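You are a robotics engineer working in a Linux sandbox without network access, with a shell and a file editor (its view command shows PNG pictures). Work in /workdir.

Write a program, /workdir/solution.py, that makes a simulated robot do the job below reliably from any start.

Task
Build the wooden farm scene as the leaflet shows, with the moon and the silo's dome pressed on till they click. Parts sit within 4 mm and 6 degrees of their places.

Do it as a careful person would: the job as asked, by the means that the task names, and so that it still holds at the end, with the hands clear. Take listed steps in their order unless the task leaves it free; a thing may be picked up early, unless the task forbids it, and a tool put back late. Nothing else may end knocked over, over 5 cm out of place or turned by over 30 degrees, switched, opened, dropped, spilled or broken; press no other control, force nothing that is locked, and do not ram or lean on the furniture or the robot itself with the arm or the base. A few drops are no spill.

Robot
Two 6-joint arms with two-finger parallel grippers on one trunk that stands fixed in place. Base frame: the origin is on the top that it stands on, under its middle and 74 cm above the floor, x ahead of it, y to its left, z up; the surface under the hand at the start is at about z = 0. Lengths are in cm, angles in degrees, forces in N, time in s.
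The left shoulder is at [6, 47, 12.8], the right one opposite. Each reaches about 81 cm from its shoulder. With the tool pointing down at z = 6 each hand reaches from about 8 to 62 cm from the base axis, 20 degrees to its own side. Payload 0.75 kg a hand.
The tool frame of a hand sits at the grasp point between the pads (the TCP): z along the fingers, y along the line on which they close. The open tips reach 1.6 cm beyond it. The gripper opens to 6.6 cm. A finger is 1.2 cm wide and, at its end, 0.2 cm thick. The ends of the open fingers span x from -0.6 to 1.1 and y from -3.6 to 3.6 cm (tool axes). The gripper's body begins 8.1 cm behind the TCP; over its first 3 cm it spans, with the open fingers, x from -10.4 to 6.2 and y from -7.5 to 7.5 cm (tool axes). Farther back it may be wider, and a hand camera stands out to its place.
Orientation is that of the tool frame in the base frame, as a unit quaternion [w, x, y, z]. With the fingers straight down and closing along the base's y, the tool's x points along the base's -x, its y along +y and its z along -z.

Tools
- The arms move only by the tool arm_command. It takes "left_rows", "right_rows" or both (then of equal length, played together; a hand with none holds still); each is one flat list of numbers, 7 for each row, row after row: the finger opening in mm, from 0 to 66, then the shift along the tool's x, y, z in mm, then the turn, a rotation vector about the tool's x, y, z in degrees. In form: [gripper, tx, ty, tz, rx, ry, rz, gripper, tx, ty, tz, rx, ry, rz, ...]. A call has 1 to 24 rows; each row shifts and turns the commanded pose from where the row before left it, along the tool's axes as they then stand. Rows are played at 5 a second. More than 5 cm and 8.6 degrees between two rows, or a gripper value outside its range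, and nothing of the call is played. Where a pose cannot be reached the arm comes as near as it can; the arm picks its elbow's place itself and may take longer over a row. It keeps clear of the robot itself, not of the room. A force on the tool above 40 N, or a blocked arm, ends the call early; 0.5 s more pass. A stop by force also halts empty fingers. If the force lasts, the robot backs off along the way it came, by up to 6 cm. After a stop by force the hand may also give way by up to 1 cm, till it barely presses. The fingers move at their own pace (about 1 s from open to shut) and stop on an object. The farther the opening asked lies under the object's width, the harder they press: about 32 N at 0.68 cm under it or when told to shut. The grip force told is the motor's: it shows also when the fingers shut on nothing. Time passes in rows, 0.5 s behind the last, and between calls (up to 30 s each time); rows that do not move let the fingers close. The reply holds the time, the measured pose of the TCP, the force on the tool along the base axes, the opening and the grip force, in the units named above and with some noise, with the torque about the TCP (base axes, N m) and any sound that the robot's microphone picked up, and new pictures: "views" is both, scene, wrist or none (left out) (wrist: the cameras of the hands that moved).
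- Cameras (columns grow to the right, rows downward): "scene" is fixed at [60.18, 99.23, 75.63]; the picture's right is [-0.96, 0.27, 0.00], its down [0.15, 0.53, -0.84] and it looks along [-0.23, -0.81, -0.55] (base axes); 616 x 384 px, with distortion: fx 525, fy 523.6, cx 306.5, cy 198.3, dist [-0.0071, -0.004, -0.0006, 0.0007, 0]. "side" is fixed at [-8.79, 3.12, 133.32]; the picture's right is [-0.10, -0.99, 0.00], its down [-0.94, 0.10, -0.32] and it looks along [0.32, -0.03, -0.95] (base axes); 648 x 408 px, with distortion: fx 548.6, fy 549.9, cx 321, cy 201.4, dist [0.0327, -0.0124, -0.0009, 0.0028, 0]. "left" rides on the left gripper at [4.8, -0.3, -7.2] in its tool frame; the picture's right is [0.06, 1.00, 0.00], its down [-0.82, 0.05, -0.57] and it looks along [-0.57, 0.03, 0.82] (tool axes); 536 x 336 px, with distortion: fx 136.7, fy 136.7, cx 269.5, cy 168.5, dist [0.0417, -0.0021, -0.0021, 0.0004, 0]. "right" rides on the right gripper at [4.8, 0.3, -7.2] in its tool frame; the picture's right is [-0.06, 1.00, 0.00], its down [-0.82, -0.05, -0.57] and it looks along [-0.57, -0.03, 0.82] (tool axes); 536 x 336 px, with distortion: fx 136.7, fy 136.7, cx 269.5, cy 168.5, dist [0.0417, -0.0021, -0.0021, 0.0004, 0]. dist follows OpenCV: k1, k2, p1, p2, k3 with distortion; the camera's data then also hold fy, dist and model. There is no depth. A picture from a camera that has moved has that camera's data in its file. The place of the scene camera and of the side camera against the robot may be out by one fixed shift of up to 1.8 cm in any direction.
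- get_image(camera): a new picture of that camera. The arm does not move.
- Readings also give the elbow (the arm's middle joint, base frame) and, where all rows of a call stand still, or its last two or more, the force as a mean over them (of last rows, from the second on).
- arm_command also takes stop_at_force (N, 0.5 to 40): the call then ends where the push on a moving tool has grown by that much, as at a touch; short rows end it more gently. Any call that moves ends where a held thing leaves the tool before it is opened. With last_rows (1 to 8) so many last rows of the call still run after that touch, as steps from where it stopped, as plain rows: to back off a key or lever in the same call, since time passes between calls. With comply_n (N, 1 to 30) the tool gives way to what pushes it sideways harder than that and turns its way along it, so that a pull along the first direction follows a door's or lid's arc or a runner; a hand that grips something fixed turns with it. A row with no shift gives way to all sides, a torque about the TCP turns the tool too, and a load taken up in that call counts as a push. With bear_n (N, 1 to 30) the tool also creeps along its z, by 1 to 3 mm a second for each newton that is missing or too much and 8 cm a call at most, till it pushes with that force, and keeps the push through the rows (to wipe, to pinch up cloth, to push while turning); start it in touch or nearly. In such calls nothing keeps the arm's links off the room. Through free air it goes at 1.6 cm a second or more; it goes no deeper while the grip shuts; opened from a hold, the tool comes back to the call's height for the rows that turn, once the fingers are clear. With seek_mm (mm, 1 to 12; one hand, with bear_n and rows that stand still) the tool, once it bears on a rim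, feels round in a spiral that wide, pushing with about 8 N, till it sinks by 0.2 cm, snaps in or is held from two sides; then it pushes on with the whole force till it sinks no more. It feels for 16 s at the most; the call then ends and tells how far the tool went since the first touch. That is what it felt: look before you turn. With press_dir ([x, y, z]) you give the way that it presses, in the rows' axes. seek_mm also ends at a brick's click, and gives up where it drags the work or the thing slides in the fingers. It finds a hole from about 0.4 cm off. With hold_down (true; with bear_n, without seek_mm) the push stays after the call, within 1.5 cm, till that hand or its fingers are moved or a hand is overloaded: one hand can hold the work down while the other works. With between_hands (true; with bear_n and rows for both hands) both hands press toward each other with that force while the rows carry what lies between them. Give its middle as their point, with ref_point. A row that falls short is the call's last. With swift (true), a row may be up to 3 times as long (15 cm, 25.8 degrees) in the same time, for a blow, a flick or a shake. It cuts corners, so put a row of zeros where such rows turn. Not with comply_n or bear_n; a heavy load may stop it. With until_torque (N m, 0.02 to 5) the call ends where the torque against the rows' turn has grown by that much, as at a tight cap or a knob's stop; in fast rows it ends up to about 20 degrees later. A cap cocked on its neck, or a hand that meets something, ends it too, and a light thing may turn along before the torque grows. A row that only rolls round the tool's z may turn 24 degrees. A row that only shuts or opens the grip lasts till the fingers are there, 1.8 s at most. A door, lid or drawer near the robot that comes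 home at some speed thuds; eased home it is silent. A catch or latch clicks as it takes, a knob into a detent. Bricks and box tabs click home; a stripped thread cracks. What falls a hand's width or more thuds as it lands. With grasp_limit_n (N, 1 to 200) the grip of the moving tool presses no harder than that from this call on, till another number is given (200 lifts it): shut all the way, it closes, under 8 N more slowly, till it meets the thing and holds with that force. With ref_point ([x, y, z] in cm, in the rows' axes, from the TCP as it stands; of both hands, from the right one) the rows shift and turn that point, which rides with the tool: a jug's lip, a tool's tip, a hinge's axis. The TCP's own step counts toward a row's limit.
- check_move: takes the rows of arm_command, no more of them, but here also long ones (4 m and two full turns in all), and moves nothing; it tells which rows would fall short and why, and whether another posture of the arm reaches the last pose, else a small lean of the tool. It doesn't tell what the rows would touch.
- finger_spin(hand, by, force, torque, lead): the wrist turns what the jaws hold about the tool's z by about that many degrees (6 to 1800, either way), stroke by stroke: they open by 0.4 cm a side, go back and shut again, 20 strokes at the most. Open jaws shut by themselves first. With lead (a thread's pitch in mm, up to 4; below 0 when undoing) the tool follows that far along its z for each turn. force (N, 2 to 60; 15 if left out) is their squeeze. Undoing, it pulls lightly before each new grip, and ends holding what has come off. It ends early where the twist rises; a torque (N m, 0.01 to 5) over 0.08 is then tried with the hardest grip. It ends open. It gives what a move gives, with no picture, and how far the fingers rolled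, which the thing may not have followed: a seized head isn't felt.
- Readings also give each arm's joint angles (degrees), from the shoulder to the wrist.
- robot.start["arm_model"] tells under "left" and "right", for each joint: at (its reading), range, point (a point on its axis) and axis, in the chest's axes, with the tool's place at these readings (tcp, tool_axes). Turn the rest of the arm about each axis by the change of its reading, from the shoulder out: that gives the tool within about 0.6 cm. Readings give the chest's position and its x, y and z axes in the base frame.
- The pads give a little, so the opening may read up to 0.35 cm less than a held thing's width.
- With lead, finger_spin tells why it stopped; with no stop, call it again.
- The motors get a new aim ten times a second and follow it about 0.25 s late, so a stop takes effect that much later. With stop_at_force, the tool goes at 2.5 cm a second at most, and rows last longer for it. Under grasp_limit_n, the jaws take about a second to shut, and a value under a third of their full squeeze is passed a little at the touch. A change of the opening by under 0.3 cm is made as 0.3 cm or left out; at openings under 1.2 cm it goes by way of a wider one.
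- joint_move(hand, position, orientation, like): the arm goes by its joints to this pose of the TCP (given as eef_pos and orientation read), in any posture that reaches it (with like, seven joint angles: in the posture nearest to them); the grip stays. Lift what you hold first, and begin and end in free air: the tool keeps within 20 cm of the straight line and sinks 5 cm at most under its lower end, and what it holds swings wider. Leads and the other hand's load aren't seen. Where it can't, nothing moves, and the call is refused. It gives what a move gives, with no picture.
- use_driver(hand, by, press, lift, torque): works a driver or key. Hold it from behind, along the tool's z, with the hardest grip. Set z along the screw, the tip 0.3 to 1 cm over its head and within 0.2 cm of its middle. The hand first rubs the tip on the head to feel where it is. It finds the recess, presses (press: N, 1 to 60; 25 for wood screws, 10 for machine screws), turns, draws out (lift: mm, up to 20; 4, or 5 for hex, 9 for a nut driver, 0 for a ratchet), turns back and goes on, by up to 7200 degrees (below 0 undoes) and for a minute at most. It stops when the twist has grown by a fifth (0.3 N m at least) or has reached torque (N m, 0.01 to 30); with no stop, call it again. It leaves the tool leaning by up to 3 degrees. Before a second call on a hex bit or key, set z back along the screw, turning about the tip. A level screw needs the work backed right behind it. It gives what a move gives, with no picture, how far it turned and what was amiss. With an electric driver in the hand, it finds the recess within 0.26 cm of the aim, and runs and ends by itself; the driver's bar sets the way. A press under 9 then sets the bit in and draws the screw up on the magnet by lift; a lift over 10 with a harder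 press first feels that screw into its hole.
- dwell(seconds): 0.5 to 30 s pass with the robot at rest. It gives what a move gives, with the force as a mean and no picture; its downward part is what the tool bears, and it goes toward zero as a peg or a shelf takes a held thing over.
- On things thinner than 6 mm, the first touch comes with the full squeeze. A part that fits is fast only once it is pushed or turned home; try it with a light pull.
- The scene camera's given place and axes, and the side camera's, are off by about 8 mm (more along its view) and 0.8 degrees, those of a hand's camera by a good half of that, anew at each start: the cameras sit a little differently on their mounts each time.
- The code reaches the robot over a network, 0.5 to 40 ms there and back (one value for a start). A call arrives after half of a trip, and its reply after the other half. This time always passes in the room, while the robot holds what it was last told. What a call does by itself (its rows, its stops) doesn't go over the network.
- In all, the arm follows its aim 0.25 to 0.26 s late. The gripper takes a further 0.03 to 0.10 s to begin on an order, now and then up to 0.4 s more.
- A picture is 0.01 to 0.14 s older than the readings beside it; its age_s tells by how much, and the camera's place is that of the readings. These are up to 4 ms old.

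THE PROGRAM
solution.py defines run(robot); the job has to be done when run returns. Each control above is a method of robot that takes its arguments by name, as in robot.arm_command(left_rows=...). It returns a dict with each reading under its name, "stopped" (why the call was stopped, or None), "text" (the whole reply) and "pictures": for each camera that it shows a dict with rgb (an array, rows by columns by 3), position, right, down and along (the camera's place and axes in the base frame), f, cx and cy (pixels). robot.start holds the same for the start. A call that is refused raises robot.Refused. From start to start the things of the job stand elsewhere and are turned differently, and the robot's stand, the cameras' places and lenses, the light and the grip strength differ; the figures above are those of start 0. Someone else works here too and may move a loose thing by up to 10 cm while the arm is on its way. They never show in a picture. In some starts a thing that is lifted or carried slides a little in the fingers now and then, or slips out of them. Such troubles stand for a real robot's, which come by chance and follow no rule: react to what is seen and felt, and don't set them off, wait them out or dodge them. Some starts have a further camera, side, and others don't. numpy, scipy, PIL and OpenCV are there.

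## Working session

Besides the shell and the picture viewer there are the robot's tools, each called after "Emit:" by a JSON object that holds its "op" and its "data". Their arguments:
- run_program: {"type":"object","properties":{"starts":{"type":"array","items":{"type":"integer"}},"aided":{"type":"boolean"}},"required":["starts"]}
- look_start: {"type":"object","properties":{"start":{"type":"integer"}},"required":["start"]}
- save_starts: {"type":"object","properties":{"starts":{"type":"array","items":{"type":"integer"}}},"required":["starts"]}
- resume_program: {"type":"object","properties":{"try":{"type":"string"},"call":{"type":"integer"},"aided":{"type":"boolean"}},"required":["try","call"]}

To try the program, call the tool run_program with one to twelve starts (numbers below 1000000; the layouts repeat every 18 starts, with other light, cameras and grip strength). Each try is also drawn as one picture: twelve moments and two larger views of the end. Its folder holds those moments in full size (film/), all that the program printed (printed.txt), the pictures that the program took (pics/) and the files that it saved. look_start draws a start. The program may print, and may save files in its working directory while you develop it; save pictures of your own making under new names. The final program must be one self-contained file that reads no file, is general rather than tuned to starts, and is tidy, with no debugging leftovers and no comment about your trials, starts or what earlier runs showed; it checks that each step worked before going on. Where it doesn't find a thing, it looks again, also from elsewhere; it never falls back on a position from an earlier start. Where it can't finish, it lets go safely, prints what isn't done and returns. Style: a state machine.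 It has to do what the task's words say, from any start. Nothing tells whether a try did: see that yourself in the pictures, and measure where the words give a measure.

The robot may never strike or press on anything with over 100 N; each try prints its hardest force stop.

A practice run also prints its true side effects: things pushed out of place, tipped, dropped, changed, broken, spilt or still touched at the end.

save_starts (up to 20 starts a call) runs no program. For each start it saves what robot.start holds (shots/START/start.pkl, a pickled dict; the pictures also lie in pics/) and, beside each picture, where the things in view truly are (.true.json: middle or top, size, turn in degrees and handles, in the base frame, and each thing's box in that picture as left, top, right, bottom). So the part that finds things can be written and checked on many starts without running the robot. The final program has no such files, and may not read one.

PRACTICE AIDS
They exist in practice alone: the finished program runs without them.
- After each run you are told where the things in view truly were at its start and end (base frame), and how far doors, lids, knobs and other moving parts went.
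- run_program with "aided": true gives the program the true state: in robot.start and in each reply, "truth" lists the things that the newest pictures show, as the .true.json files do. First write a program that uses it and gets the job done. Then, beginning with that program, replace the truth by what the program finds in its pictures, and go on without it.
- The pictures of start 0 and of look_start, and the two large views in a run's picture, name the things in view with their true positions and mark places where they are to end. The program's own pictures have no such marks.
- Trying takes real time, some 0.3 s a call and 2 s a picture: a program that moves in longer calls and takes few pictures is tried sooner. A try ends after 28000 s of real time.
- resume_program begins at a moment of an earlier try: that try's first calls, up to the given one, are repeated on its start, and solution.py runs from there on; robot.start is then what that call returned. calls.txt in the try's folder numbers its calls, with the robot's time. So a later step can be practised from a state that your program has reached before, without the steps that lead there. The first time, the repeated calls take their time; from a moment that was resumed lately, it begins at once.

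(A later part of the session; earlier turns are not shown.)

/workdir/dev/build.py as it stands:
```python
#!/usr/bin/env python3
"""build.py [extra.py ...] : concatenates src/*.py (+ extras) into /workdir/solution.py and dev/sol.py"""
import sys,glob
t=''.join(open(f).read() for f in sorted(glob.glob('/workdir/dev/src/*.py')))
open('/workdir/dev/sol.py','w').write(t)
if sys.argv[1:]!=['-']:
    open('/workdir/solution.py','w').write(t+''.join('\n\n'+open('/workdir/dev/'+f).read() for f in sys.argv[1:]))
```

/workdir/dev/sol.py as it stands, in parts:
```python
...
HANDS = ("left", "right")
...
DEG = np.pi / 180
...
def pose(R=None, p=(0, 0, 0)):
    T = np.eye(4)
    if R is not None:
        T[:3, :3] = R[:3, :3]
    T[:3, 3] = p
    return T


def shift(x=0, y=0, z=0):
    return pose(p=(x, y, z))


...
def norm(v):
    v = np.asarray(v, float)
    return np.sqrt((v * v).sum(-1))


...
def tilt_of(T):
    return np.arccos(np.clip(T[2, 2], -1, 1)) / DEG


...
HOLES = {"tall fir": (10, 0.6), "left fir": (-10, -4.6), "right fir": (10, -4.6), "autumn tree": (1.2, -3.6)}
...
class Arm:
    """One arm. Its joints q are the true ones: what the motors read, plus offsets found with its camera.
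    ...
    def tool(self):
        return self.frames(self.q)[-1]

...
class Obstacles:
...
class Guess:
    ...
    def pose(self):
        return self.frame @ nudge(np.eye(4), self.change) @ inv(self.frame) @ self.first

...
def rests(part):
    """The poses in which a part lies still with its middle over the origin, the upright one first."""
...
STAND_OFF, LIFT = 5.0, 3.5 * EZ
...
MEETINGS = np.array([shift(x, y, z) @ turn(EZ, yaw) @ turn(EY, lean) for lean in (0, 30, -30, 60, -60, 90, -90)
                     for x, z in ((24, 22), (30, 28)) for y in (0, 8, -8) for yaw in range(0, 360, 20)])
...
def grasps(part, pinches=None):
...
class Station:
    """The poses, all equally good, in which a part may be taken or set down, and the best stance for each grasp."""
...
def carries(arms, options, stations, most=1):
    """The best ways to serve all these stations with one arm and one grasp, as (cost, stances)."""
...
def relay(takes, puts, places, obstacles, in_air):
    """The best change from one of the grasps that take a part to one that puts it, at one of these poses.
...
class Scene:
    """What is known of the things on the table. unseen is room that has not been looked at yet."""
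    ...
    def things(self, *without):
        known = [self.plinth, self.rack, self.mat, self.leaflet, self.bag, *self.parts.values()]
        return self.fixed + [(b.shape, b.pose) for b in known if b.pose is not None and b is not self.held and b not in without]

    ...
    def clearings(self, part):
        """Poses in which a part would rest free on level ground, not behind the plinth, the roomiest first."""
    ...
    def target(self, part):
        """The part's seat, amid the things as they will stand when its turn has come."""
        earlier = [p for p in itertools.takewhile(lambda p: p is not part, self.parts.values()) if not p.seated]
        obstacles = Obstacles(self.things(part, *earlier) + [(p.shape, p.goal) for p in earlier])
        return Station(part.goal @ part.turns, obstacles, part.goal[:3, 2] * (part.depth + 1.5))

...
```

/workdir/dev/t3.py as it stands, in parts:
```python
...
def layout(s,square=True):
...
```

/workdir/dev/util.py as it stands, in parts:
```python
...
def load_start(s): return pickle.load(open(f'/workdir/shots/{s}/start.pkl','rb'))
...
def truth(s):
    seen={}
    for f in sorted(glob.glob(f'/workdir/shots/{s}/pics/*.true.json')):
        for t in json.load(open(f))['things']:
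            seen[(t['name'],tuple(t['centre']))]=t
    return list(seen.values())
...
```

```bash
cd /workdir/dev && cat src/g_scene.py H.py r0.py b ana.py t3.py ed.py res.py
```

```text
# ---------------------------------------------------------------- what stands where

LIKE = 0.45
BUILDING_SITE = np.array([33, 0.5, DECK])


class Scene:
    """What is known of the things on the table. unseen is room that has not been looked at yet."""

    def __init__(self):
        self.plinth = Body(plinth_shape())
        self.parts = kit(self.plinth)
        self.rack, self.mat, self.leaflet, self.bag = (Body(shape) for shape in (rack_shape(), *table_things()))
        self.fixed, self.held = fixtures(), None
        self.unseen = [(Shape().box(width, depth, 0, height, "table", at).done(50), np.eye(4)) for *at, width, depth, height in
                       ((40, 0, 72, 80, 10), (80, 0, 40, 200, 30), (45, 0, 60, 90, 17), (25, -66, 120, 10, 80))]

    def things(self, *without):
        known = [self.plinth, self.rack, self.mat, self.leaflet, self.bag, *self.parts.values()]
        return self.fixed + [(b.shape, b.pose) for b in known if b.pose is not None and b is not self.held and b not in without]

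    def bodies(self):
        return self.things() + self.unseen

    def move(self, body, place):
        """Notes a new pose for a body and for all that is seated on it."""
        for part in self.parts.values():
            if part.seated and part.carrier is body:
                self.move(part, place @ inv(body.pose) @ part.pose)
        body.pose = place

    def ground(self, *without, pitch=0.7):
        """Points of the table, the mat and the plinth on which nothing is known to stand."""
        points = np.mgrid[3:68:pitch, -52:48:pitch, 0:1].reshape(3, -1).T
        points[:, 2] = MAT * (self.mat.shape.solids[0].distance(apply(inv(self.mat.pose), points + EZ * MAT / 2)) < 0)
        points[self.plinth.shape.solids[0].distance(apply(inv(self.plinth.pose), points + EZ)) < 0, 2] = DECK
        for shape, T in self.things(*without):
            for solid in shape.solids:
                points = points[solid.distance(apply(inv(T), points + 0.8 * EZ)) > 0.3]
        return points

    def identify(self, views):
        """Finds in these views the parts that have no pose, the plainest first."""
        found, fresh = {part: (1, None) for part in self.parts.values() if part.pose is None}, set()
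        while found:
            part = max(found, key=lambda p: max(found[p][0], LIKE * (p not in fresh)))
            merit, place = found[part]
            if part not in fresh:
                found[part] = search(part, views, self.ground(), self.things())
                fresh.add(part)
            elif merit < LIKE:
                break
            else:
                note("found", part.name, merit, len(views), place[:3, 3], round(tilt_of(place)))
                part.pose = found.pop(part)[1]
                fresh = {p for p in fresh & set(found) if found[p][0] > 0.7 and norm(apply(found[p][1], p.shape.centre) - part.centre) > 3}

    def clearings(self, part):
        """Poses in which a part would rest free on level ground, not behind the plinth, the roomiest first."""
        points = self.ground(part, pitch=3)
        standing = [(solid, inv(T)) for shape, T in self.things(part, self.mat)[1:] for solid in shape.solids]
        room = np.min([solid.distance(apply(into, points + EZ)) for solid, into in standing], 0) - part.shape.radius
        mat = self.mat.shape.solids[0]
        rim = np.abs((np.abs(apply(inv(self.mat.pose), points) - mat.centre) - (mat.high - mat.centre))[:, :2].max(1))
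        merit = np.minimum(room, 5) - norm(points - (28, -24, 0)) / 12
        merit[(room < 1.5) | (rim < part.shape.radius) | (apply(inv(self.plinth.pose), points)[:, 1] > 8)] = -np.inf
        spots = []
        while len(spots) < 4 and np.isfinite(merit.max()):
            spots.append(points[merit.argmax()])
            merit[norm(points - spots[-1]) < 7] = -np.inf
        stable = rests(part)[1:2] if part.name in HOLES else rests(part)[:None if tilt_of(part.pose) > 45 else 1]
        return [shift(*spot) @ turn(EZ, yaw) @ rest for rest in stable for spot in spots for yaw in range(0, 360, 15)]

    @property
    def askew(self):
        """By how many degrees the plinth has to turn to face the same way as the boards."""
        return wrap(yaw_of(self.rack.pose) - yaw_of(self.plinth.pose))

    def swing(self):
        """The poses through which the plinth best slides to face the robot, and the loose parts that are in its way."""
        def room(body, yaw, centres):
            skin = apply(body.pose, np.vstack([solid.skin for solid in body.shape.solids]))
            local = (skin[skin[:, 2] < DECK + 1, None] - centres) @ turn(EZ, yaw)[:3, :3]
            return norm(np.maximum(np.abs(local[..., :2]) - self.plinth.shape.solids[0].high[:2], 0)).min(0, initial=9)

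        start = self.plinth.pose
        spots = start[:3, 3] + np.mgrid[-9:10, -9:10, 0:1].reshape(3, -1).T
        steps = norm(spots[:, None] - spots)
        steps[steps > 1.5] = np.inf
        yaws = yaw_of(start) + np.pad(np.linspace(0, self.askew, int(abs(self.askew) / 5) + 2), 5, "edge")
        cost, before = np.where(norm(spots - start[:3, 3]) < 0.5, 0, np.inf), []
        for yaw in yaws:
            before.append((cost + steps).argmin(1))
            cost = (cost + steps).min(1)
            for name, body in (("rack", self.rack), *self.parts.items()):
                cost += (200 if name in ("rack", *RACK) else 20 if name in HOLES else 6) * np.maximum(0, 1 - room(body, yaw, spots) / 2.5) ** 2
        chain = [(cost + norm(spots - BUILDING_SITE) ** 2).argmin()]
        for links in before[:0:-1]:
            chain.insert(0, links[chain[0]])
        blocking = [part for part in self.parts.values() if min(room(part, yaw, spots[[k]]) for yaw, k in zip(yaws, chain)) < 1]
        return [shift(*spots[k]) @ turn(EZ, yaw) for yaw, k in zip(yaws, chain)], blocking

    def target(self, part):
        """The part's seat, amid the things as they will stand when its turn has come."""
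        earlier = [p for p in itertools.takewhile(lambda p: p is not part, self.parts.values()) if not p.seated]
        obstacles = Obstacles(self.things(part, *earlier) + [(p.shape, p.goal) for p in earlier])
        return Station(part.goal @ part.turns, obstacles, part.goal[:3, 2] * (part.depth + 1.5))

    def shut_in(self, part, arms):
        """Whether the sky, once it stands, would make this part hard to take."""
        x, y, _ = apply(inv(self.plinth.pose), part.centre)
        if part.name in SLOTS or abs(x) > 18 or y < 8:
            return False
        target = self.target(part)
        found = carries(arms, grasps(part), [Station(part.pose @ part.turns, target.obstacles, LIFT), target])
        return not found or found[0][0] > (7 if part.name in HOLES else 4.5)

    def way(self, part, arms, target, early):
        """The best way to bring a part, resting or held, to the target or first to a clearing; if early, only to a clearing."""
        def each_pinch(station, most):
            return sum((carries([arm], [g for g in options if g.pinch is pinch], [station], most)
                        for arm in arms for pinch in part.pinches), [])

        options, obstacles = grasps(part), Obstacles(self.things(part))
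        source = Station(part.pose @ part.turns, obstacles, LIFT)
        holds = [Hold(arm, Grasp(inv(arm.hold), arm.grasp.pinch)) for arm in arms if arm.load]
        if early:
            ways = []
        elif holds:
            ways = [Way(cost, hold, put) for hold in holds for cost, (put,) in carries([hold.arm], [hold.grasp], [target])]
        else:
            ways = [Way(cost, *stances) for cost, stances in carries(arms, options, [source, target])]
        for most, bearable in ((10, 7), (200, 11)):
            if all(way.cost > bearable for way in ways):
                takes, puts = [(0, [hold]) for hold in holds] or each_pinch(source, most), each_pinch(target, most)
                for cost, (take, *between, put) in [] if early else relay(takes, puts, MEETINGS @ shift(*-part.shape.centre), obstacles, True):
                    ways.append(Way(cost, take, put, between))
                for cost, (take, put, *_) in [] if part.name in SLOTS else relay(takes, puts, self.clearings(part), obstacles, False):
                    ways.append(Way(cost + 1, take, put, aside=True))
        return min(ways, key=lambda way: way.cost, default=None)
# dev harness
import pickle, time, sys, traceback, base64
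np.set_printoptions(suppress=True, linewidth=220, precision=2)
DEGS=np.array([1,1,1,DEG,DEG,DEG]); OUT=None; JOB=None; PICS=[]; FITS=[]; MOVES=[]; CALLS=[0]; TRUTH=[]
def note(*a):
    print(*[f'{x:.2f}' if isinstance(x,(float,np.floating)) else x for x in a],file=OUT or sys.stdout,flush=True)
class Spy:
    def __init__(s,r): s.r=r; s.start=r.start; s.Refused=r.Refused; s.last=None
    def __getattr__(s,n):
        def f(**k):
            CALLS[0]+=1; r=getattr(s.r,n)(**k); s.last=r
            odd=[l for l in r['text'].split('\n') if l.strip() and not l.startswith(('time_s','left_','right_','chest','picture','left joints','right joints'))] if n!='get_image' else []
            if odd: MOVES.append(('text',CALLS[0],odd))
            if r.get('stopped'): note('STOPPED',CALLS[0],r['stopped'])
            return r
        return f
def snapshot(j):
    s=j.scene; nm=lambda p:p and p.name
    return dict(calls=CALLS[0],state=j.state.name,part=nm(j.part),held=nm(s.held),bodies={k:getattr(s,k).pose for k in('plinth','rack','mat','leaflet','bag')},
      parts={n:{k:v for k,v in vars(p).items() if k in('pose','seated','clicked','faced')} for n,p in s.parts.items()},
      arms={a.hand:{k:(nm(v) if k=='load' else v and vars(v) if k=='grasp' else v) for k,v in vars(a).items()} for a in j.arms})
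def restore(j,d):
    j.calibrated=True; s=j.scene; P=s.parts; CALLS[0]=d['calls']; j.state=State[d['state']]; j.part=P.get(d['part']); s.held=P.get(d['held']); s.unseen=s.unseen[:1] if d['state']=='SURVEY' else []
    for k,v in d['bodies'].items(): getattr(s,k).pose=v
    for n,v in d['parts'].items(): vars(P[n]).update(v)
    for a in j.arms: vars(a).update(d['arms'][a.hand]); a.load=P.get(a.load); a.grasp=Grasp(a.grasp['tool'],a.grasp['pinch']) if isinstance(a.grasp,dict) else None
_fit=fit
def fit(views,guesses,*a,**k):
    r=_fit(views,guesses,*a,**k)
    if sys._getframe(1).f_code.co_name not in('search','attempt','best_fit'): keep(guesses)
    return r
_best_fit=best_fit
def best_fit(*a,**k):
    g=_best_fit(*a,**k); keep([g]); return g
def keep(guesses):
        FITS.append(dict(calls=CALLS[0],by=sys._getframe(2).f_code.co_name,part=JOB and JOB.part and JOB.part.name,poses=[g.pose for g in guesses],
          edges=[[(getattr(e.view,'no',-1),np.float32(e.at+e.across*(e.miss-e.left)[:,None]),(e.weight>.3)&(abs(e.left)<.8)) for e in g.edges] for g in guesses]))
def make(robot,resume=None,cls=None):
    global JOB,OUT
    OUT=open('notes.txt','w'); spy=Spy(robot)
    if resume:
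        d=pickle.loads(base64.b64decode(resume)); spy.start=d['start']; spy.joint_move=lambda **k:None
    j=JOB=(cls or Job)(spy); rig=j.rig; spy.__dict__.pop('joint_move',None)
    if resume: restore(j,d)
    view,follow=rig.view,rig.follow
    def v(arm,picture=None,**k):
        if picture is None:
            r=spy.get_image(camera=arm.hand); picture=r['pictures'][arm.hand]; TRUTH.append((CALLS[0],r.get('truth')))
        w=view(arm,picture,**k); w.no=len(PICS)
        PICS.append(dict(calls=CALLS[0],hand=arm.hand,pic={**picture,'rgb':cv2.imencode('.png',picture['rgb'])[1]},snap=snapshot(j))); return w
    def f(arm,path,blind=False,*a,**k):
        try: follow(arm,path,blind,*a,**k)
        finally:
            p=arm.load; MOVES.append(('move',CALLS[0],j.state.name,arm.hand,blind,arm.lag,arm.q-arm.meant,arm.force,arm.width,gap(inv(p.goal)@p.pose,np.eye(4))/DEGS if p is not None and hasattr(p,'seat') else None,arm.aim,arm.motors,arm.drag,arm.q,p is not None))
    rig.view,rig.follow=v,f
    return j
def drive(j,until=lambda j:False,then=None):
    snaps=[]; st={k:v for k,v in j.rig.robot.start.items() if k not in('truth','arm_model','text')}; st['pictures']={h:{k:v for k,v in st['pictures'][h].items() if k!='rgb'} for h in HANDS}
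    try:
        while True:
            snaps.append({**snapshot(j),'start':st})
            if j.state is State.DONE or until(j): break
            if j.state is State.GIVE_UP and j.part and not any(a.load for a in j.arms) and j.part.name!='sky':
                note('SKIP',j.part.name)
                for p in j.parts.values():
                    if p is j.part or p.carrier is j.part: p.seated=True; p.pose=shift(z=-50) if p.pose is None else p.pose; p.carrier=Body(None,p.carrier.pose if p.carrier.pose is not None else np.eye(4))
                j.state=State.CHOOSE
            note(f'== {j.state.name} {j.part and j.part.name} call {CALLS[0]} cpu {time.process_time():.0f}'); j.step()
        if then: then(j)
    except Exception: note(traceback.format_exc()[-900:])
    finally: pickle.dump(dict(pics=PICS,fits=FITS,moves=MOVES,snaps=snaps,truth=TRUTH),open('log.pkl','wb'))
def run(robot):
    drive(make(robot,globals().get('RESUME')))
#!/usr/bin/env python3
import sys,glob,re
for d in sorted(glob.glob('/workdir/runs/%s*'%(sys.argv[1] if sys.argv[1:] else sorted(glob.glob('/workdir/runs/*'))[-1].split('/')[-1][:3]))):
    o=[];h=0
    try: T=open(d+'/notes.txt').read().split('\n')
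    except OSError: continue
    for l in T:
        w=l.replace('[',' ').replace(']',' ').split()
        if not w: continue
        if w[0]=='==': part=' '.join(w[2:-4]); sh=''.join(x[0] for x in part.split())+part[-1]*('f' in part) if ' ' in part else part[:3]; call=w[-3]
        if w[0]=='found' and float(w[2 if w[2][0] in '0-' else 3])<.6: o.append('?'+' '.join(w[1:]))
        if w[0]=='plan': pl=w[1][0]+w[2][0]*(w[1]!=w[2]); o+=[sh+':aside']*(w[3]=='True')
        if w[0]=='hop': h+=1
        if w[0]=='CHECK': o.append(f'{sh}:{pl}{h}'+(f'({w[1]} {w[-2]} {w[-1]})' if float(w[1])<.45 or float(w[-2])>.2 or float(w[-1])>3 else '')); h=0
        if w[0] in('SETBACK','SKIP','STOPPED','NB'): o.append(f'<{call} '+' '.join(w[w[0]=='SETBACK':])[:70]+'>')
        if re.match(r'\w*(Error|Exception)',l): o.append('!!'+l[:150])
    print(d.split('/')[-1],*o,'calls',call)
"""offline analysis of harness logs"""
from util import *
exec(open('/workdir/dev/sol.py').read()+open('/workdir/dev/H.py').read())
class Dummy:
    def __init__(s,st): s.start=st
    def joint_move(s,**k): pass
class Log:
    def __init__(s,pat=''):
        s.dir=sorted(glob.glob(f'/workdir/runs/{pat}*'))[-1]; vars(s).update(pickle.load(open(s.dir+'/log.pkl','rb'))); s.j=None
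    def job(s,snap):
        s.j=s.j or Job(Dummy(s.snaps[0]['start'])); restore(s.j,snap); return s.j
    def rgb(s,k): return cv2.imdecode(s.pics[k]['pic']['rgb'],1)
    def view(s,k):
        p=s.pics[k]; j=s.job(p['snap']); v=j.rig.view(j.rig.arms[p['hand']],{**p['pic'],'rgb':s.rgb(k)}); v.no=k%len(s.pics); return v
    def show(s,f,which=0,k=4,pad=10,dots=True):
        ims=[]
        for m,(no,U,_) in enumerate(f['edges'][which]):
            im=up(s.rgb(no),k).copy()
            for g in f['edges'] if dots else ():
                for a,ok in zip(*g[m][1:]): cv2.circle(im,tuple(np.round((a+.5)*k-.5).astype(int)),1,(0,255,255) if ok else (255,0,255),-1)
            if len(U): lo=np.maximum(U.min(0)-pad,0).astype(int)*k; hi=(U.max(0)+pad).astype(int)*k; ims.append(im[lo[1]:hi[1],lo[0]:hi[0]][::-1,::-1])
        return ims
    def trace(s,a=0,b=1e9):
        for m in s.moves:
            if a<=m[1]<=b:
                if m[0]=='move': print(m[1],m[2][:3],m[3][0],'b' if m[4] else ' ',*[f'{x:5.2f}' for x in m[5]],'|',*[f'{x:3.0f}' for x in m[7]],'|',*([f'{x:5.2f}' for x in m[9][:3]]+[f'{x:4.1f}' for x in m[9][3:]] if m[9] is not None else []))
def thumbs(ims,n,S=150):
    return grid([cv2.resize(i,None,fx=S/max(i.shape),fy=S/max(i.shape),interpolation=cv2.INTER_AREA) for i in ims],n)
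def ortho(L,f,T=None,x=(-3,3),z=(-.5,5),y=-.3,k=50,which=0):
    """front view of the fitted part in each picture of fit f"""
    T=f['poses'][which] if T is None else T; X,Z=np.meshgrid(np.arange(*x,1/k),np.arange(z[1],z[0],-1/k)); ims=[]
    for no,*_ in f['edges'][which]:
        v=L.view(no)
        if unit(T[:3,3]-v.pose[:3,3])@T[:3,1]<.25: continue
        im=(255*(sample(L.rgb(no),v.project(apply(T,np.dstack([X,X*0+y,Z]))))/255)**.6).astype('u1')
        im[(abs(X-X.round())<.5/k)&(abs(Z*10-(Z*10).round())<5/k)|(abs(Z-Z.round())<.5/k)&(abs(X*10-(X*10).round())<5/k)]=(255,255,0); ims.append(im)
    return ims
def why(j,p=None):
    S=j.scene; p=p or j.part; t=S.target(p); o=grasps(p); f=lambda st:[(round(float(c),1),s[0].arm.hand[0],round(180-tilt_of(s[0].tool))) for c,s in carries(j.arms,o,[st],2)]
    print(p.name,p.centre,'tilt',round(tilt_of(p.pose)),'axis',p.pose[:3,2],'take',f(Station(p.pose@p.turns,Obstacles(S.things(p)),LIFT)),'put',f(t),'clearings',len(S.clearings(p)))
    for n,b in dict(bag=S.bag,leaflet=S.leaflet,mat=S.mat,rack=S.rack).items(): print(' without',n,f(Station(p.pose@p.turns,Obstacles(S.things(p,b)),LIFT)),end='')
    print(' free',f(Station(p.pose@p.turns,Obstacles(S.fixed),LIFT)))
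from ana import *
NAMES={'night sky panel':'sky','dark green hill':'green hill','picket fence':'left fence','wooden cow':'cow','short fir':'left fir','wooden barn':'barn','wooden house':'house'}
def layout(s,square=True):
    S=Scene(); S.unseen=[]; K=S.parts
    T=truth(s); t=[t for t in T if t['name']=='wide hill'][0]; W=shift(*t['centre'][:2])@turn(EZ,t['yaw']); t=[t for t in T if 'plinth' in t['name']][0]
    S.plinth.pose=shift(*t['centre'][:2],DECK)@turn(EZ,t['yaw']) if abs(t['yaw']+90)<5 or not square else W@shift(27,-9.5,DECK)
    for b in (S.rack,S.mat,S.leaflet,S.bag): b.pose=W
    for n,at in RACK.items(): K[n].pose=W@shift(*at,MAT)
    for t in T:
        n=NAMES.get(t['name'],t['name'])
        if n=='left fir' and K[n].pose is not None: n='right fir'
        if n in K and n not in RACK: K[n].pose=shift(*t['centre'][:2],max(0,t['foot_top_z'][0]) if t['tilt']<3 or t['tilt']>40 else .6)@turn(EZ,t['yaw'])@rests(K[n])[int(t['tilt']>40)]
    F={int(k)%18:v for k,v in pickle.load(open('found.pkl','rb')).items()}.get(s%18)
    for n,p in dict(moon=(13,-31),silo=(12,-21),dome=(13,-12)).items(): K[n].pose=shift(*p)
    return S
if __name__=='__main__':
  arms=[Arm(h,load_start(0)) for h in HANDS]
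  for s in map(int,sys.argv[1:]):
    S=layout(abs(s),s>=0); o=[]; t0=time.time()
    for p in S.parts.values():
        if S.shut_in(p,arms):
            f=S.way(p,arms,S.target(p),True); o.append(f'[{p.name} {f and round(f.cost,1)}]')
            if f: p.pose=f.put.place
    for n,p in S.parts.items():
        t1=time.time(); f=S.way(p,arms,S.target(p),False); sh=''.join(w[0] for w in n.split()) if ' ' in n else n[:3]
        o.append(f"{sh}:"+(f"{f.take.arm.hand[0]}{f.put.arm.hand[0]*bool(f.between)}{'A'*f.aside}{f.cost:.1f}/{180-tilt_of(f.put.tool):.0f}" if f else 'NONE')+(f'[{time.time()-t1:.0f}s]' if time.time()-t1>6 else '')); p.pose=p.goal; p.seated=True
    print(s,*o,round(time.time()-t0),flush=True)
def sub(f,a,b):
    f='/workdir/dev/'+(f if f.endswith('.py') else [g for g in __import__('glob').glob('src/*.py',root_dir='/workdir/dev') if g[4]==f][0])
    t=open(f).read(); assert t.count(a)==1,(f,a,t.count(a)); open(f,'w').write(t.replace(a,b))
def redef(f,name,new):
    """replaces def/class `name` (first match, any indent) by new text"""
    import re
    f='/workdir/dev/'+(f if f.endswith('.py') else [g for g in __import__('glob').glob('src/*.py',root_dir='/workdir/dev') if g[4]==f][0])
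    L=open(f).read().split('\n'); I=[i for i,l in enumerate(L) if re.match(r'\s*(def|class) %s\b'%name,l)]; assert len(I)==1,(name,I); i=I[0]
    ind=len(L[i])-len(L[i].lstrip()); j=i+1
    while j<len(L) and (not L[j].strip() or len(L[j])-len(L[j].lstrip())>ind): j+=1
    if new:
        while not L[j-1].strip(): j-=1
    open(f,'w').write('\n'.join(L[:i]+(new.strip('\n').split('\n') if new else [])+L[j:]))
def S(a,b):
    """sub in whichever source file holds a"""
    import glob
    F=[f for f in glob.glob('/workdir/dev/src/*.py') if a in open(f).read()]; assert len(F)==1,(a,F); sub(F[0].split('/')[-1][0],a,b)
def D(name,new):
    import glob,re
    F=[f for f in glob.glob('/workdir/dev/src/*.py') if re.search(r'(?m)^\s*(def|class) %s\b'%name,open(f).read())]; assert len(F)==1,(name,F); redef(F[0].split('/')[-1][0],name,new)
"""res.py RUN STATE PART [n] : writes R.py (RESUME string) for the n-th (default last) snapshot of that state, prints the call number"""
import sys,glob,pickle,base64
d=sorted(glob.glob(f'/workdir/runs/{sys.argv[1]}*'))[-1]; S=pickle.load(open(d+'/log.pkl','rb'))['snaps']
s=[s for s in S if s['state']==sys.argv[2] and str(s['part'])==sys.argv[3]][int(sys.argv[4]) if sys.argv[4:] else -1]
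open('/workdir/dev/R.py','w').write('RESUME=%r\n'%base64.b64encode(pickle.dumps(s)).decode()); print(d.split('/')[-1],s['calls'])
```

```bash
cd /workdir/dev && cat util.py && ls /workdir /workdir/shots /workdir/runs && python3 - <<'EOF'
from util import *
for s in (7,9,14,15,17):
    T=truth(s); print(s,[(t['name'],t['centre'][:2],t['yaw']) for t in T if 'plinth' in t['name']])
print(truth(7)[0])
print([t['name'] for t in truth(7)])
EOF
```

```text
import numpy as np, cv2, pickle, json, glob
def load_start(s): return pickle.load(open(f'/workdir/shots/{s}/start.pkl','rb'))
def K(p): return np.array([[p['f'],0,p['cx']],[0,p.get('fy',p['f']),p['cy']],[0,0,1.]])
def Rc(p): return np.array([p['right'],p['down'],p['along']]).T
def ray(p,uv):
    x=cv2.undistortPoints(np.array(uv,float).reshape(-1,1,2),K(p),np.array(p['dist'],float)).reshape(-1,2)
    d=np.c_[x,np.ones(len(x))]@Rc(p).T
    return d/np.linalg.norm(d,axis=1)[:,None]
def onz(p,uv,z):
    d=ray(p,uv); o=np.array(p['position']); return o+d*((z-o[2])/d[:,2])[:,None]
def tri(obs):
    A=np.zeros((3,3));b=np.zeros(3)
    for p,uv in obs:
        d=ray(p,uv)[0];M=np.eye(3)-np.outer(d,d);A+=M;b+=M@np.array(p['position'])
    return np.linalg.solve(A,b)
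def truth(s):
    seen={}
    for f in sorted(glob.glob(f'/workdir/shots/{s}/pics/*.true.json')):
        for t in json.load(open(f))['things']:
            seen[(t['name'],tuple(t['centre']))]=t
    return list(seen.values())
def save(name,rgb): cv2.imwrite(name,np.ascontiguousarray(rgb[...,::-1]))
def up(im,k): return cv2.resize(im,None,fx=k,fy=k,interpolation=cv2.INTER_CUBIC)
def grid(ims,n):
    h=max(i.shape[0] for i in ims); w=max(i.shape[1] for i in ims)
    ims=[np.pad(i,((0,h-i.shape[0]),(0,w-i.shape[1]),(0,0))) for i in ims]
    while len(ims)%n: ims.append(np.zeros_like(ims[0]))
    return np.vstack([np.hstack(ims[i:i+n]) for i in range(0,len(ims),n)])
def plot(xys,W=230,H=200,eq=False):
    im=np.full((H,W,3),255,'u1'); A=np.vstack([np.c_[x,y] for x,y in xys]); lo,hi=A.min(0),A.max(0)+1e-9
    if eq: m=np.abs(A).max(); lo,hi=np.array([-m,-m]),np.array([m,m])
    f=lambda P:((P-lo)/(hi-lo)*[W-10,10-H]+[5,H-5]).round().astype('i4')
    o=f(np.zeros(2)); cv2.line(im,(0,int(o[1])),(W,int(o[1])),(200,200,200)); cv2.line(im,(int(o[0]),0),(int(o[0]),H),(200,200,200))
    for (x,y),c in zip(xys,[(200,0,0),(0,140,0),(0,0,220),(0,0,0),(200,0,200),(0,170,170)]*9):
        P=f(np.c_[x,y]); cv2.polylines(im,[P],False,c)
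        for p in P: cv2.circle(im,tuple(map(int,p)),1,c,-1)
    cv2.putText(im,f'x{lo[0]:.2f}..{hi[0]:.2f} y{lo[1]:.2f}..{hi[1]:.2f}',(2,10),0,.33,(0,0,0)); return im
/workdir:
dev
pics
runs
shots
solution.py
start0

/workdir/runs:
002_start0
003_start0
003_start3
004_start0
004_start12
005_start0
006_start0
007_start18
008_start19
008_start21
008_start23
008_start25
008_start26
008_start27
008_start28
008_start30
009_start18
010_start18
011_start18
012_start18
013_start18
014_start18
015_start18
016_start18
017_start18
018_start18
019_start18
020_start18
021_start18
022_start20
023_start22
024_start20
024_start22
025_start36
025_start37
025_start39
025_start40
026_start36
026_start37
026_start39
026_start41

/workdir/shots:
0
1
10
11
12
13
14
15
16
17
2
3
4
5
6
7
8
9
7 [('farm plinth', [29.0, 2.7], 1.0)]
9 [('farm plinth', [40.9, -3.5], -175.0)]
14 [('farm plinth', [38.2, 2.9], -5.0)]
15 [('farm plinth', [38.2, 1.9], 100.0)]
17 [('farm plinth', [37.0, 1.8], 14.0)]
{'name': 'farm plinth', 'centre': [29.0, 2.7, 2.5], 'size': [24.0, 18.4, 3.7], 'yaw': 1.0, 'tilt': 0, 'foot_top_z': [0.6, 4.3], 'box': [276, 198, 373, 254]}
['farm plinth', 'night sky panel', 'wide hill', 'dark green hill', 'ploughed hill', 'picket fence', 'picket fence', 'wooden cow', 'tall fir', 'short fir', 'short fir', 'autumn tree', 'wooden barn', 'barn roof', 'wooden house', 'house roof']
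```

View /workdir/start0/pics/000_side.png

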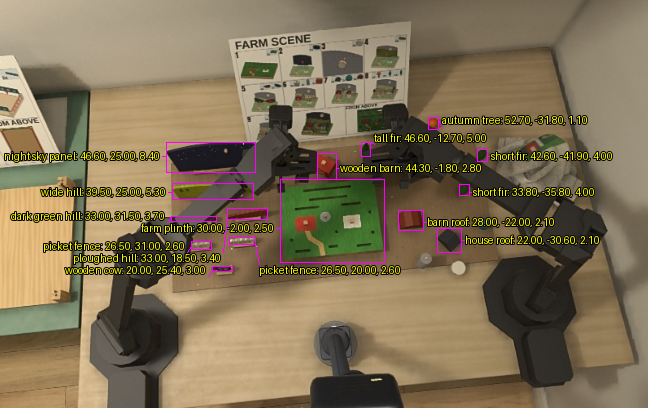

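```bash
cd /workdir/dev && python3 build.py - && cat > x.py <<'EOF'
from t3 import *
arms=[Arm(h,load_start(0)) for h in HANDS]
S=layout(10)
for n,p in S.parts.items():
    if n in HOLES and tilt_of(p.pose)>40: break
    p.pose=p.goal; p.seated=True
print(p.name,p.centre,p.pose[:3,2])
o=grasps(p); ob=Obstacles(S.things(p)); src=Station(p.pose@p.turns,ob,LIFT); t=S.target(p)
sl=lambda g: round(np.arctan2(g.tool[0,2],-g.tool[2,2])/DEG)
takes=carries(arms,o,[src],200); puts=carries(arms,o,[t],200)
print([(round(c,1),s[0].arm.hand[0],sl(s[0].grasp),round(180-tilt_of(s[0].tool))) for c,s in takes])
print([(round(c,1),s[0].arm.hand[0],sl(s[0].grasp)) for c,s in puts])
C=S.clearings(p); print(len(C),[c[:3,3] for c in C[::24]])
print(relay(takes,puts,C,ob,False), relay(takes,puts,MEETINGS@shift(*-p.shape.centre),ob,True))
print([(round(tilt_of(r))) for r in rests(p)])
EOF
python3 x.py | sed 's/np.float64//g'
```

```text
right fir [ 62.7  -31.4    1.13] [-0.18  0.96 -0.2 ]
[((2.2), 'r', -117, 16), ((2.2), 'r', -108, 7), ((2.3), 'r', -126, 25), ((2.3), 'r', -99, 4), ((2.4), 'r', 126, 25), ((2.4), 'r', 117, 16), ((2.5), 'r', -135, 34), ((2.6), 'r', 135, 34), ((2.6), 'r', 108, 7), ((2.8), 'r', -90, 12), ((3.0), 'r', -99, 4), ((3.1), 'r', -108, 7), ((3.1), 'r', 99, 4), ((3.1), 'r', 144, 43), ((3.5), 'r', -117, 16), ((3.6), 'r', 108, 7), ((3.7), 'r', -144, 43), ((3.8), 'r', 90, 22), ((3.8), 'r', -126, 25), ((3.9), 'r', 117, 16), ((4.0), 'r', -90, 12), ((4.0), 'r', -135, 34), ((4.3), 'r', 81, 28), ((4.4), 'r', -81, 28), ((4.6), 'r', 99, 4), ((4.7), 'r', 126, 25), ((5.2), 'r', 135, 34), ((5.5), 'r', -144, 43), ((5.5), 'r', 144, 43), ((6.5), 'r', -72, 35)]
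[((0.6), 'r', -18), ((0.7), 'r', 9), ((0.7), 'r', 18), ((0.7), 'r', 9), ((0.7), 'r', -18), ((0.7), 'r', 18), ((0.8), 'r', -27), ((0.8), 'r', 27), ((0.8), 'r', 27), ((0.8), 'r', -27), ((0.8), 'r', 9), ((0.8), 'r', -18), ((0.8), 'l', -18), ((0.8), 'r', 18), ((0.9), 'r', 0), ((0.9), 'r', 36), ((0.9), 'l', 27), ((0.9), 'r', -27), ((0.9), 'l', 27), ((0.9), 'l', -27), ((0.9), 'l', -18), ((0.9), 'r', -36), ((0.9), 'r', 27), ((0.9), 'r', 0), ((0.9), 'l', 18), ((0.9), 'l', -27), ((1.0), 'r', 36), ((1.0), 'r', -36), ((1.0), 'r', 36), ((1.0), 'l', 27), ((1.0), 'r', 0), ((1.0), 'l', 36), ((1.0), 'l', -18), ((1.0), 'r', -36), ((1.0), 'l', 18), ((1.0), 'l', 36), ((1.0), 'r', 45), ((1.1), 'l', -36), ((1.1), 'l', -36), ((1.1), 'r', -45), ((1.1), 'l', -27), ((1.1), 'r', 45), ((1.1), 'r', -45), ((1.1), 'r', 45), ((1.1), 'r', -45), ((1.2), 'r', 54), ((1.2), 'r', 54), ((1.2), 'l', 36), ((1.2), 'r', -9), ((1.2), 'l', 18), ((1.2), 'l', 9), ((1.2), 'l', -36), ((1.3), 'r', -54), ((1.3), 'r', 63), ((1.4), 'r', 54), ((1.4), 'r', 63), ((1.4), 'l', -9), ((1.4), 'l', 9), ((1.4), 'r', -54), ((1.4), 'l', 45), ((1.4), 'r', -54), ((1.4), 'r', -9), ((1.4), 'l', -45), ((1.5), 'r', 63), ((1.5), 'l', 45), ((1.5), 'l', 45), ((1.5), 'l', -45), ((1.6), 'l', -45), ((1.7), 'l', -9), ((1.8), 'l', 9), ((1.8), 'r', 72), ((1.9), 'r', 72), ((1.9), 'r', -9), ((1.9), 'r', 72), ((2.0), 'l', 54), ((2.0), 'l', 54), ((2.1), 'l', -54), ((2.1), 'l', -54), ((2.4), 'l', 63), ((2.5), 'l', 63), ((2.5), 'l', -9), ((2.7), 'l', 54), ((2.7), 'l', 72), ((2.8), 'l', -54), ((2.9), 'l', 63), ((3.2), 'l', 72), ((3.8), 'l', 72)]
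96 [array([ 12.23, -26.85,   1.81]), array([ 12.23, -17.85,   1.81]), array([12.23, -8.85,  1.81]), array([  3.23, -26.85,   1.81])]
[] []
[0, 102, 180]
```

```bash
cd /workdir/dev && python3 - <<'EOF'
from ed import *
S("""        kind = np.array([np.hypot(*down[:2]), down[2]] if part.round else down)
        if (planes[:, :3] @ under + planes[:, 3]).max() < 0.01 and all(norm(kind - other) > 0.4 for other in kinds):
            kinds.append(kind)
""","""        down = np.array([np.hypot(*down[:2]), 0, down[2]] if part.round else down)
        if (planes[:, :3] @ under + planes[:, 3]).max() < 0.01 and all(norm(down - other) > 0.4 for other in kinds):
            kinds.append(down)
""")
EOF
python3 build.py - && python3 x.py | tail -2 | cut -c1-300; python3 - <<'EOF'
from ana import *
S=Scene()
for n,p in S.parts.items(): print(n,[(round(tilt_of(r)),np.round(-r[2,:3],1).tolist()) for r in rests(p)])
EOF
```

```text
[(np.float64(6.266671002814433), [<ana.Stance object at 0x7f9017ae9e50>, <ana.Stance object at 0x7f8ffb05d150>, <ana.Stance object at 0x7f8ffb0fcb50>, <ana.Stance object at 0x7f8ffb090550>])] []
[0, 102, 180]
sky [(0, [-0.0, -0.0, -1.0]), (90, [-0.0, 1.0, -0.0]), (90, [-0.1, -1.0, -0.0]), (90, [-1.0, -0.0, -0.0]), (90, [1.0, -0.0, -0.0]), (180, [0.0, -0.0, 1.0])]
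moon [(0, [-0.0, -0.0, -1.0]), (90, [1.0, -0.0, -0.0]), (180, [0.0, -0.0, 1.0])]
wide hill [(0, [-0.0, -0.0, -1.0]), (90, [-0.0, -1.0, -0.0]), (90, [-0.0, 1.0, -0.0]), (90, [-1.0, -0.0, -0.0]), (90, [1.0, -0.0, -0.0]), (175, [0.1, -0.0, 1.0])]
ploughed hill [(0, [-0.0, -0.0, -1.0]), (90, [1.0, -0.0, -0.0]), (90, [-0.0, 1.0, -0.0]), (90, [-0.0, -1.0, -0.0]), (162, [-0.3, -0.0, 1.0])]
green hill [(0, [-0.0, -0.0, -1.0]), (90, [-1.0, -0.0, -0.0]), (90, [-0.0, 1.0, -0.0]), (90, [-0.0, -1.0, -0.0]), (160, [0.3, -0.0, 0.9])]
house [(0, [-0.0, -0.0, -1.0]), (90, [-1.0, -0.0, -0.0]), (90, [-0.0, 1.0, -0.0]), (90, [-0.0, -1.0, -0.0]), (90, [1.0, -0.0, -0.0]), (144, [-0.0, 0.6, 0.8]), (144, [-0.0, -0.6, 0.8]), (153, [-0.4, -0.0, 0.9]), (153, [0.4, -0.0, 0.9]), (180, [0.0, -0.0, 1.0])]
silo [(0, [-0.0, -0.0, -1.0]), (90, [1.0, -0.0, -0.0]), (180, [0.0, -0.0, 1.0])]
barn [(0, [-0.0, -0.0, -1.0]), (90, [-1.0, -0.0, -0.0]), (90, [-0.0, 1.0, -0.0]), (90, [-0.0, -1.0, -0.0]), (90, [1.0, -0.0, -0.0]), (148, [-0.0, 0.5, 0.9]), (148, [-0.0, -0.5, 0.9]), (158, [-0.4, -0.0, 0.9]), (158, [0.4, -0.0, 0.9])]
house roof [(0, [-0.0, -0.0, -1.0]), (90, [-0.0, -1.0, -0.0]), (90, [-0.0, 1.0, -0.0]), (140, [-0.6, -0.0, 0.8]), (140, [0.6, -0.0, 0.8])]
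dome [(0, [-0.0, -0.0, -1.0]), (167, [0.2, -0.0, 1.0])]
barn roof [(0, [-0.0, -0.0, -1.0]), (90, [-0.0, 1.0, -0.0]), (90, [-0.0, -1.0, -0.0]), (160, [-0.3, -0.0, 0.9]), (160, [0.3, -0.0, 0.9])]
tall fir [(0, [-0.0, -0.0, -1.0]), (97, [1.0, -0.0, 0.1]), (180, [0.0, -0.0, 1.0])]
left fir [(0, [-0.0, -0.0, -1.0]), (102, [1.0, -0.0, 0.2]), (180, [0.0, -0.0, 1.0])]
right fir [(0, [-0.0, -0.0, -1.0]), (102, [1.0, -0.0, 0.2]), (180, [0.0, -0.0, 1.0])]
autumn tree [(0, [-0.0, -0.0, -1.0]), (75, [1.0, -0.0, -0.3]), (125, [0.8, -0.0, 0.6]), (153, [0.5, -0.0, 0.9]), (180, [0.0, -0.0, 1.0])]
cow [(0, [-0.0, -0.0, -1.0]), (69, [-0.9, -0.0, -0.4]), (90, [-0.0, -1.0, -0.0]), (90, [-0.0, 1.0, -0.0]), (90, [1.0, -0.0, -0.0]), (169, [0.2, -0.0, 1.0])]
left fence [(0, [-0.0, -0.0, -1.0]), (45, [-0.7, -0.0, -0.7]), (45, [0.7, -0.0, -0.7]), (90, [-1.0, -0.0, -0.0]), (90, [-0.0, 1.0, -0.0]), (90, [-0.0, -1.0, -0.0]), (90, [1.0, -0.0, -0.0]), (180, [0.0, -0.0, 1.0])]
right fence [(0, [-0.0, -0.0, -1.0]), (45, [-0.7, -0.0, -0.7]), (45, [0.7, -0.0, -0.7]), (90, [-1.0, -0.0, -0.0]), (90, [-0.0, 1.0, -0.0]), (90, [-0.0, -1.0, -0.0]), (90, [1.0, -0.0, -0.0]), (180, [0.0, -0.0, 1.0])]
```

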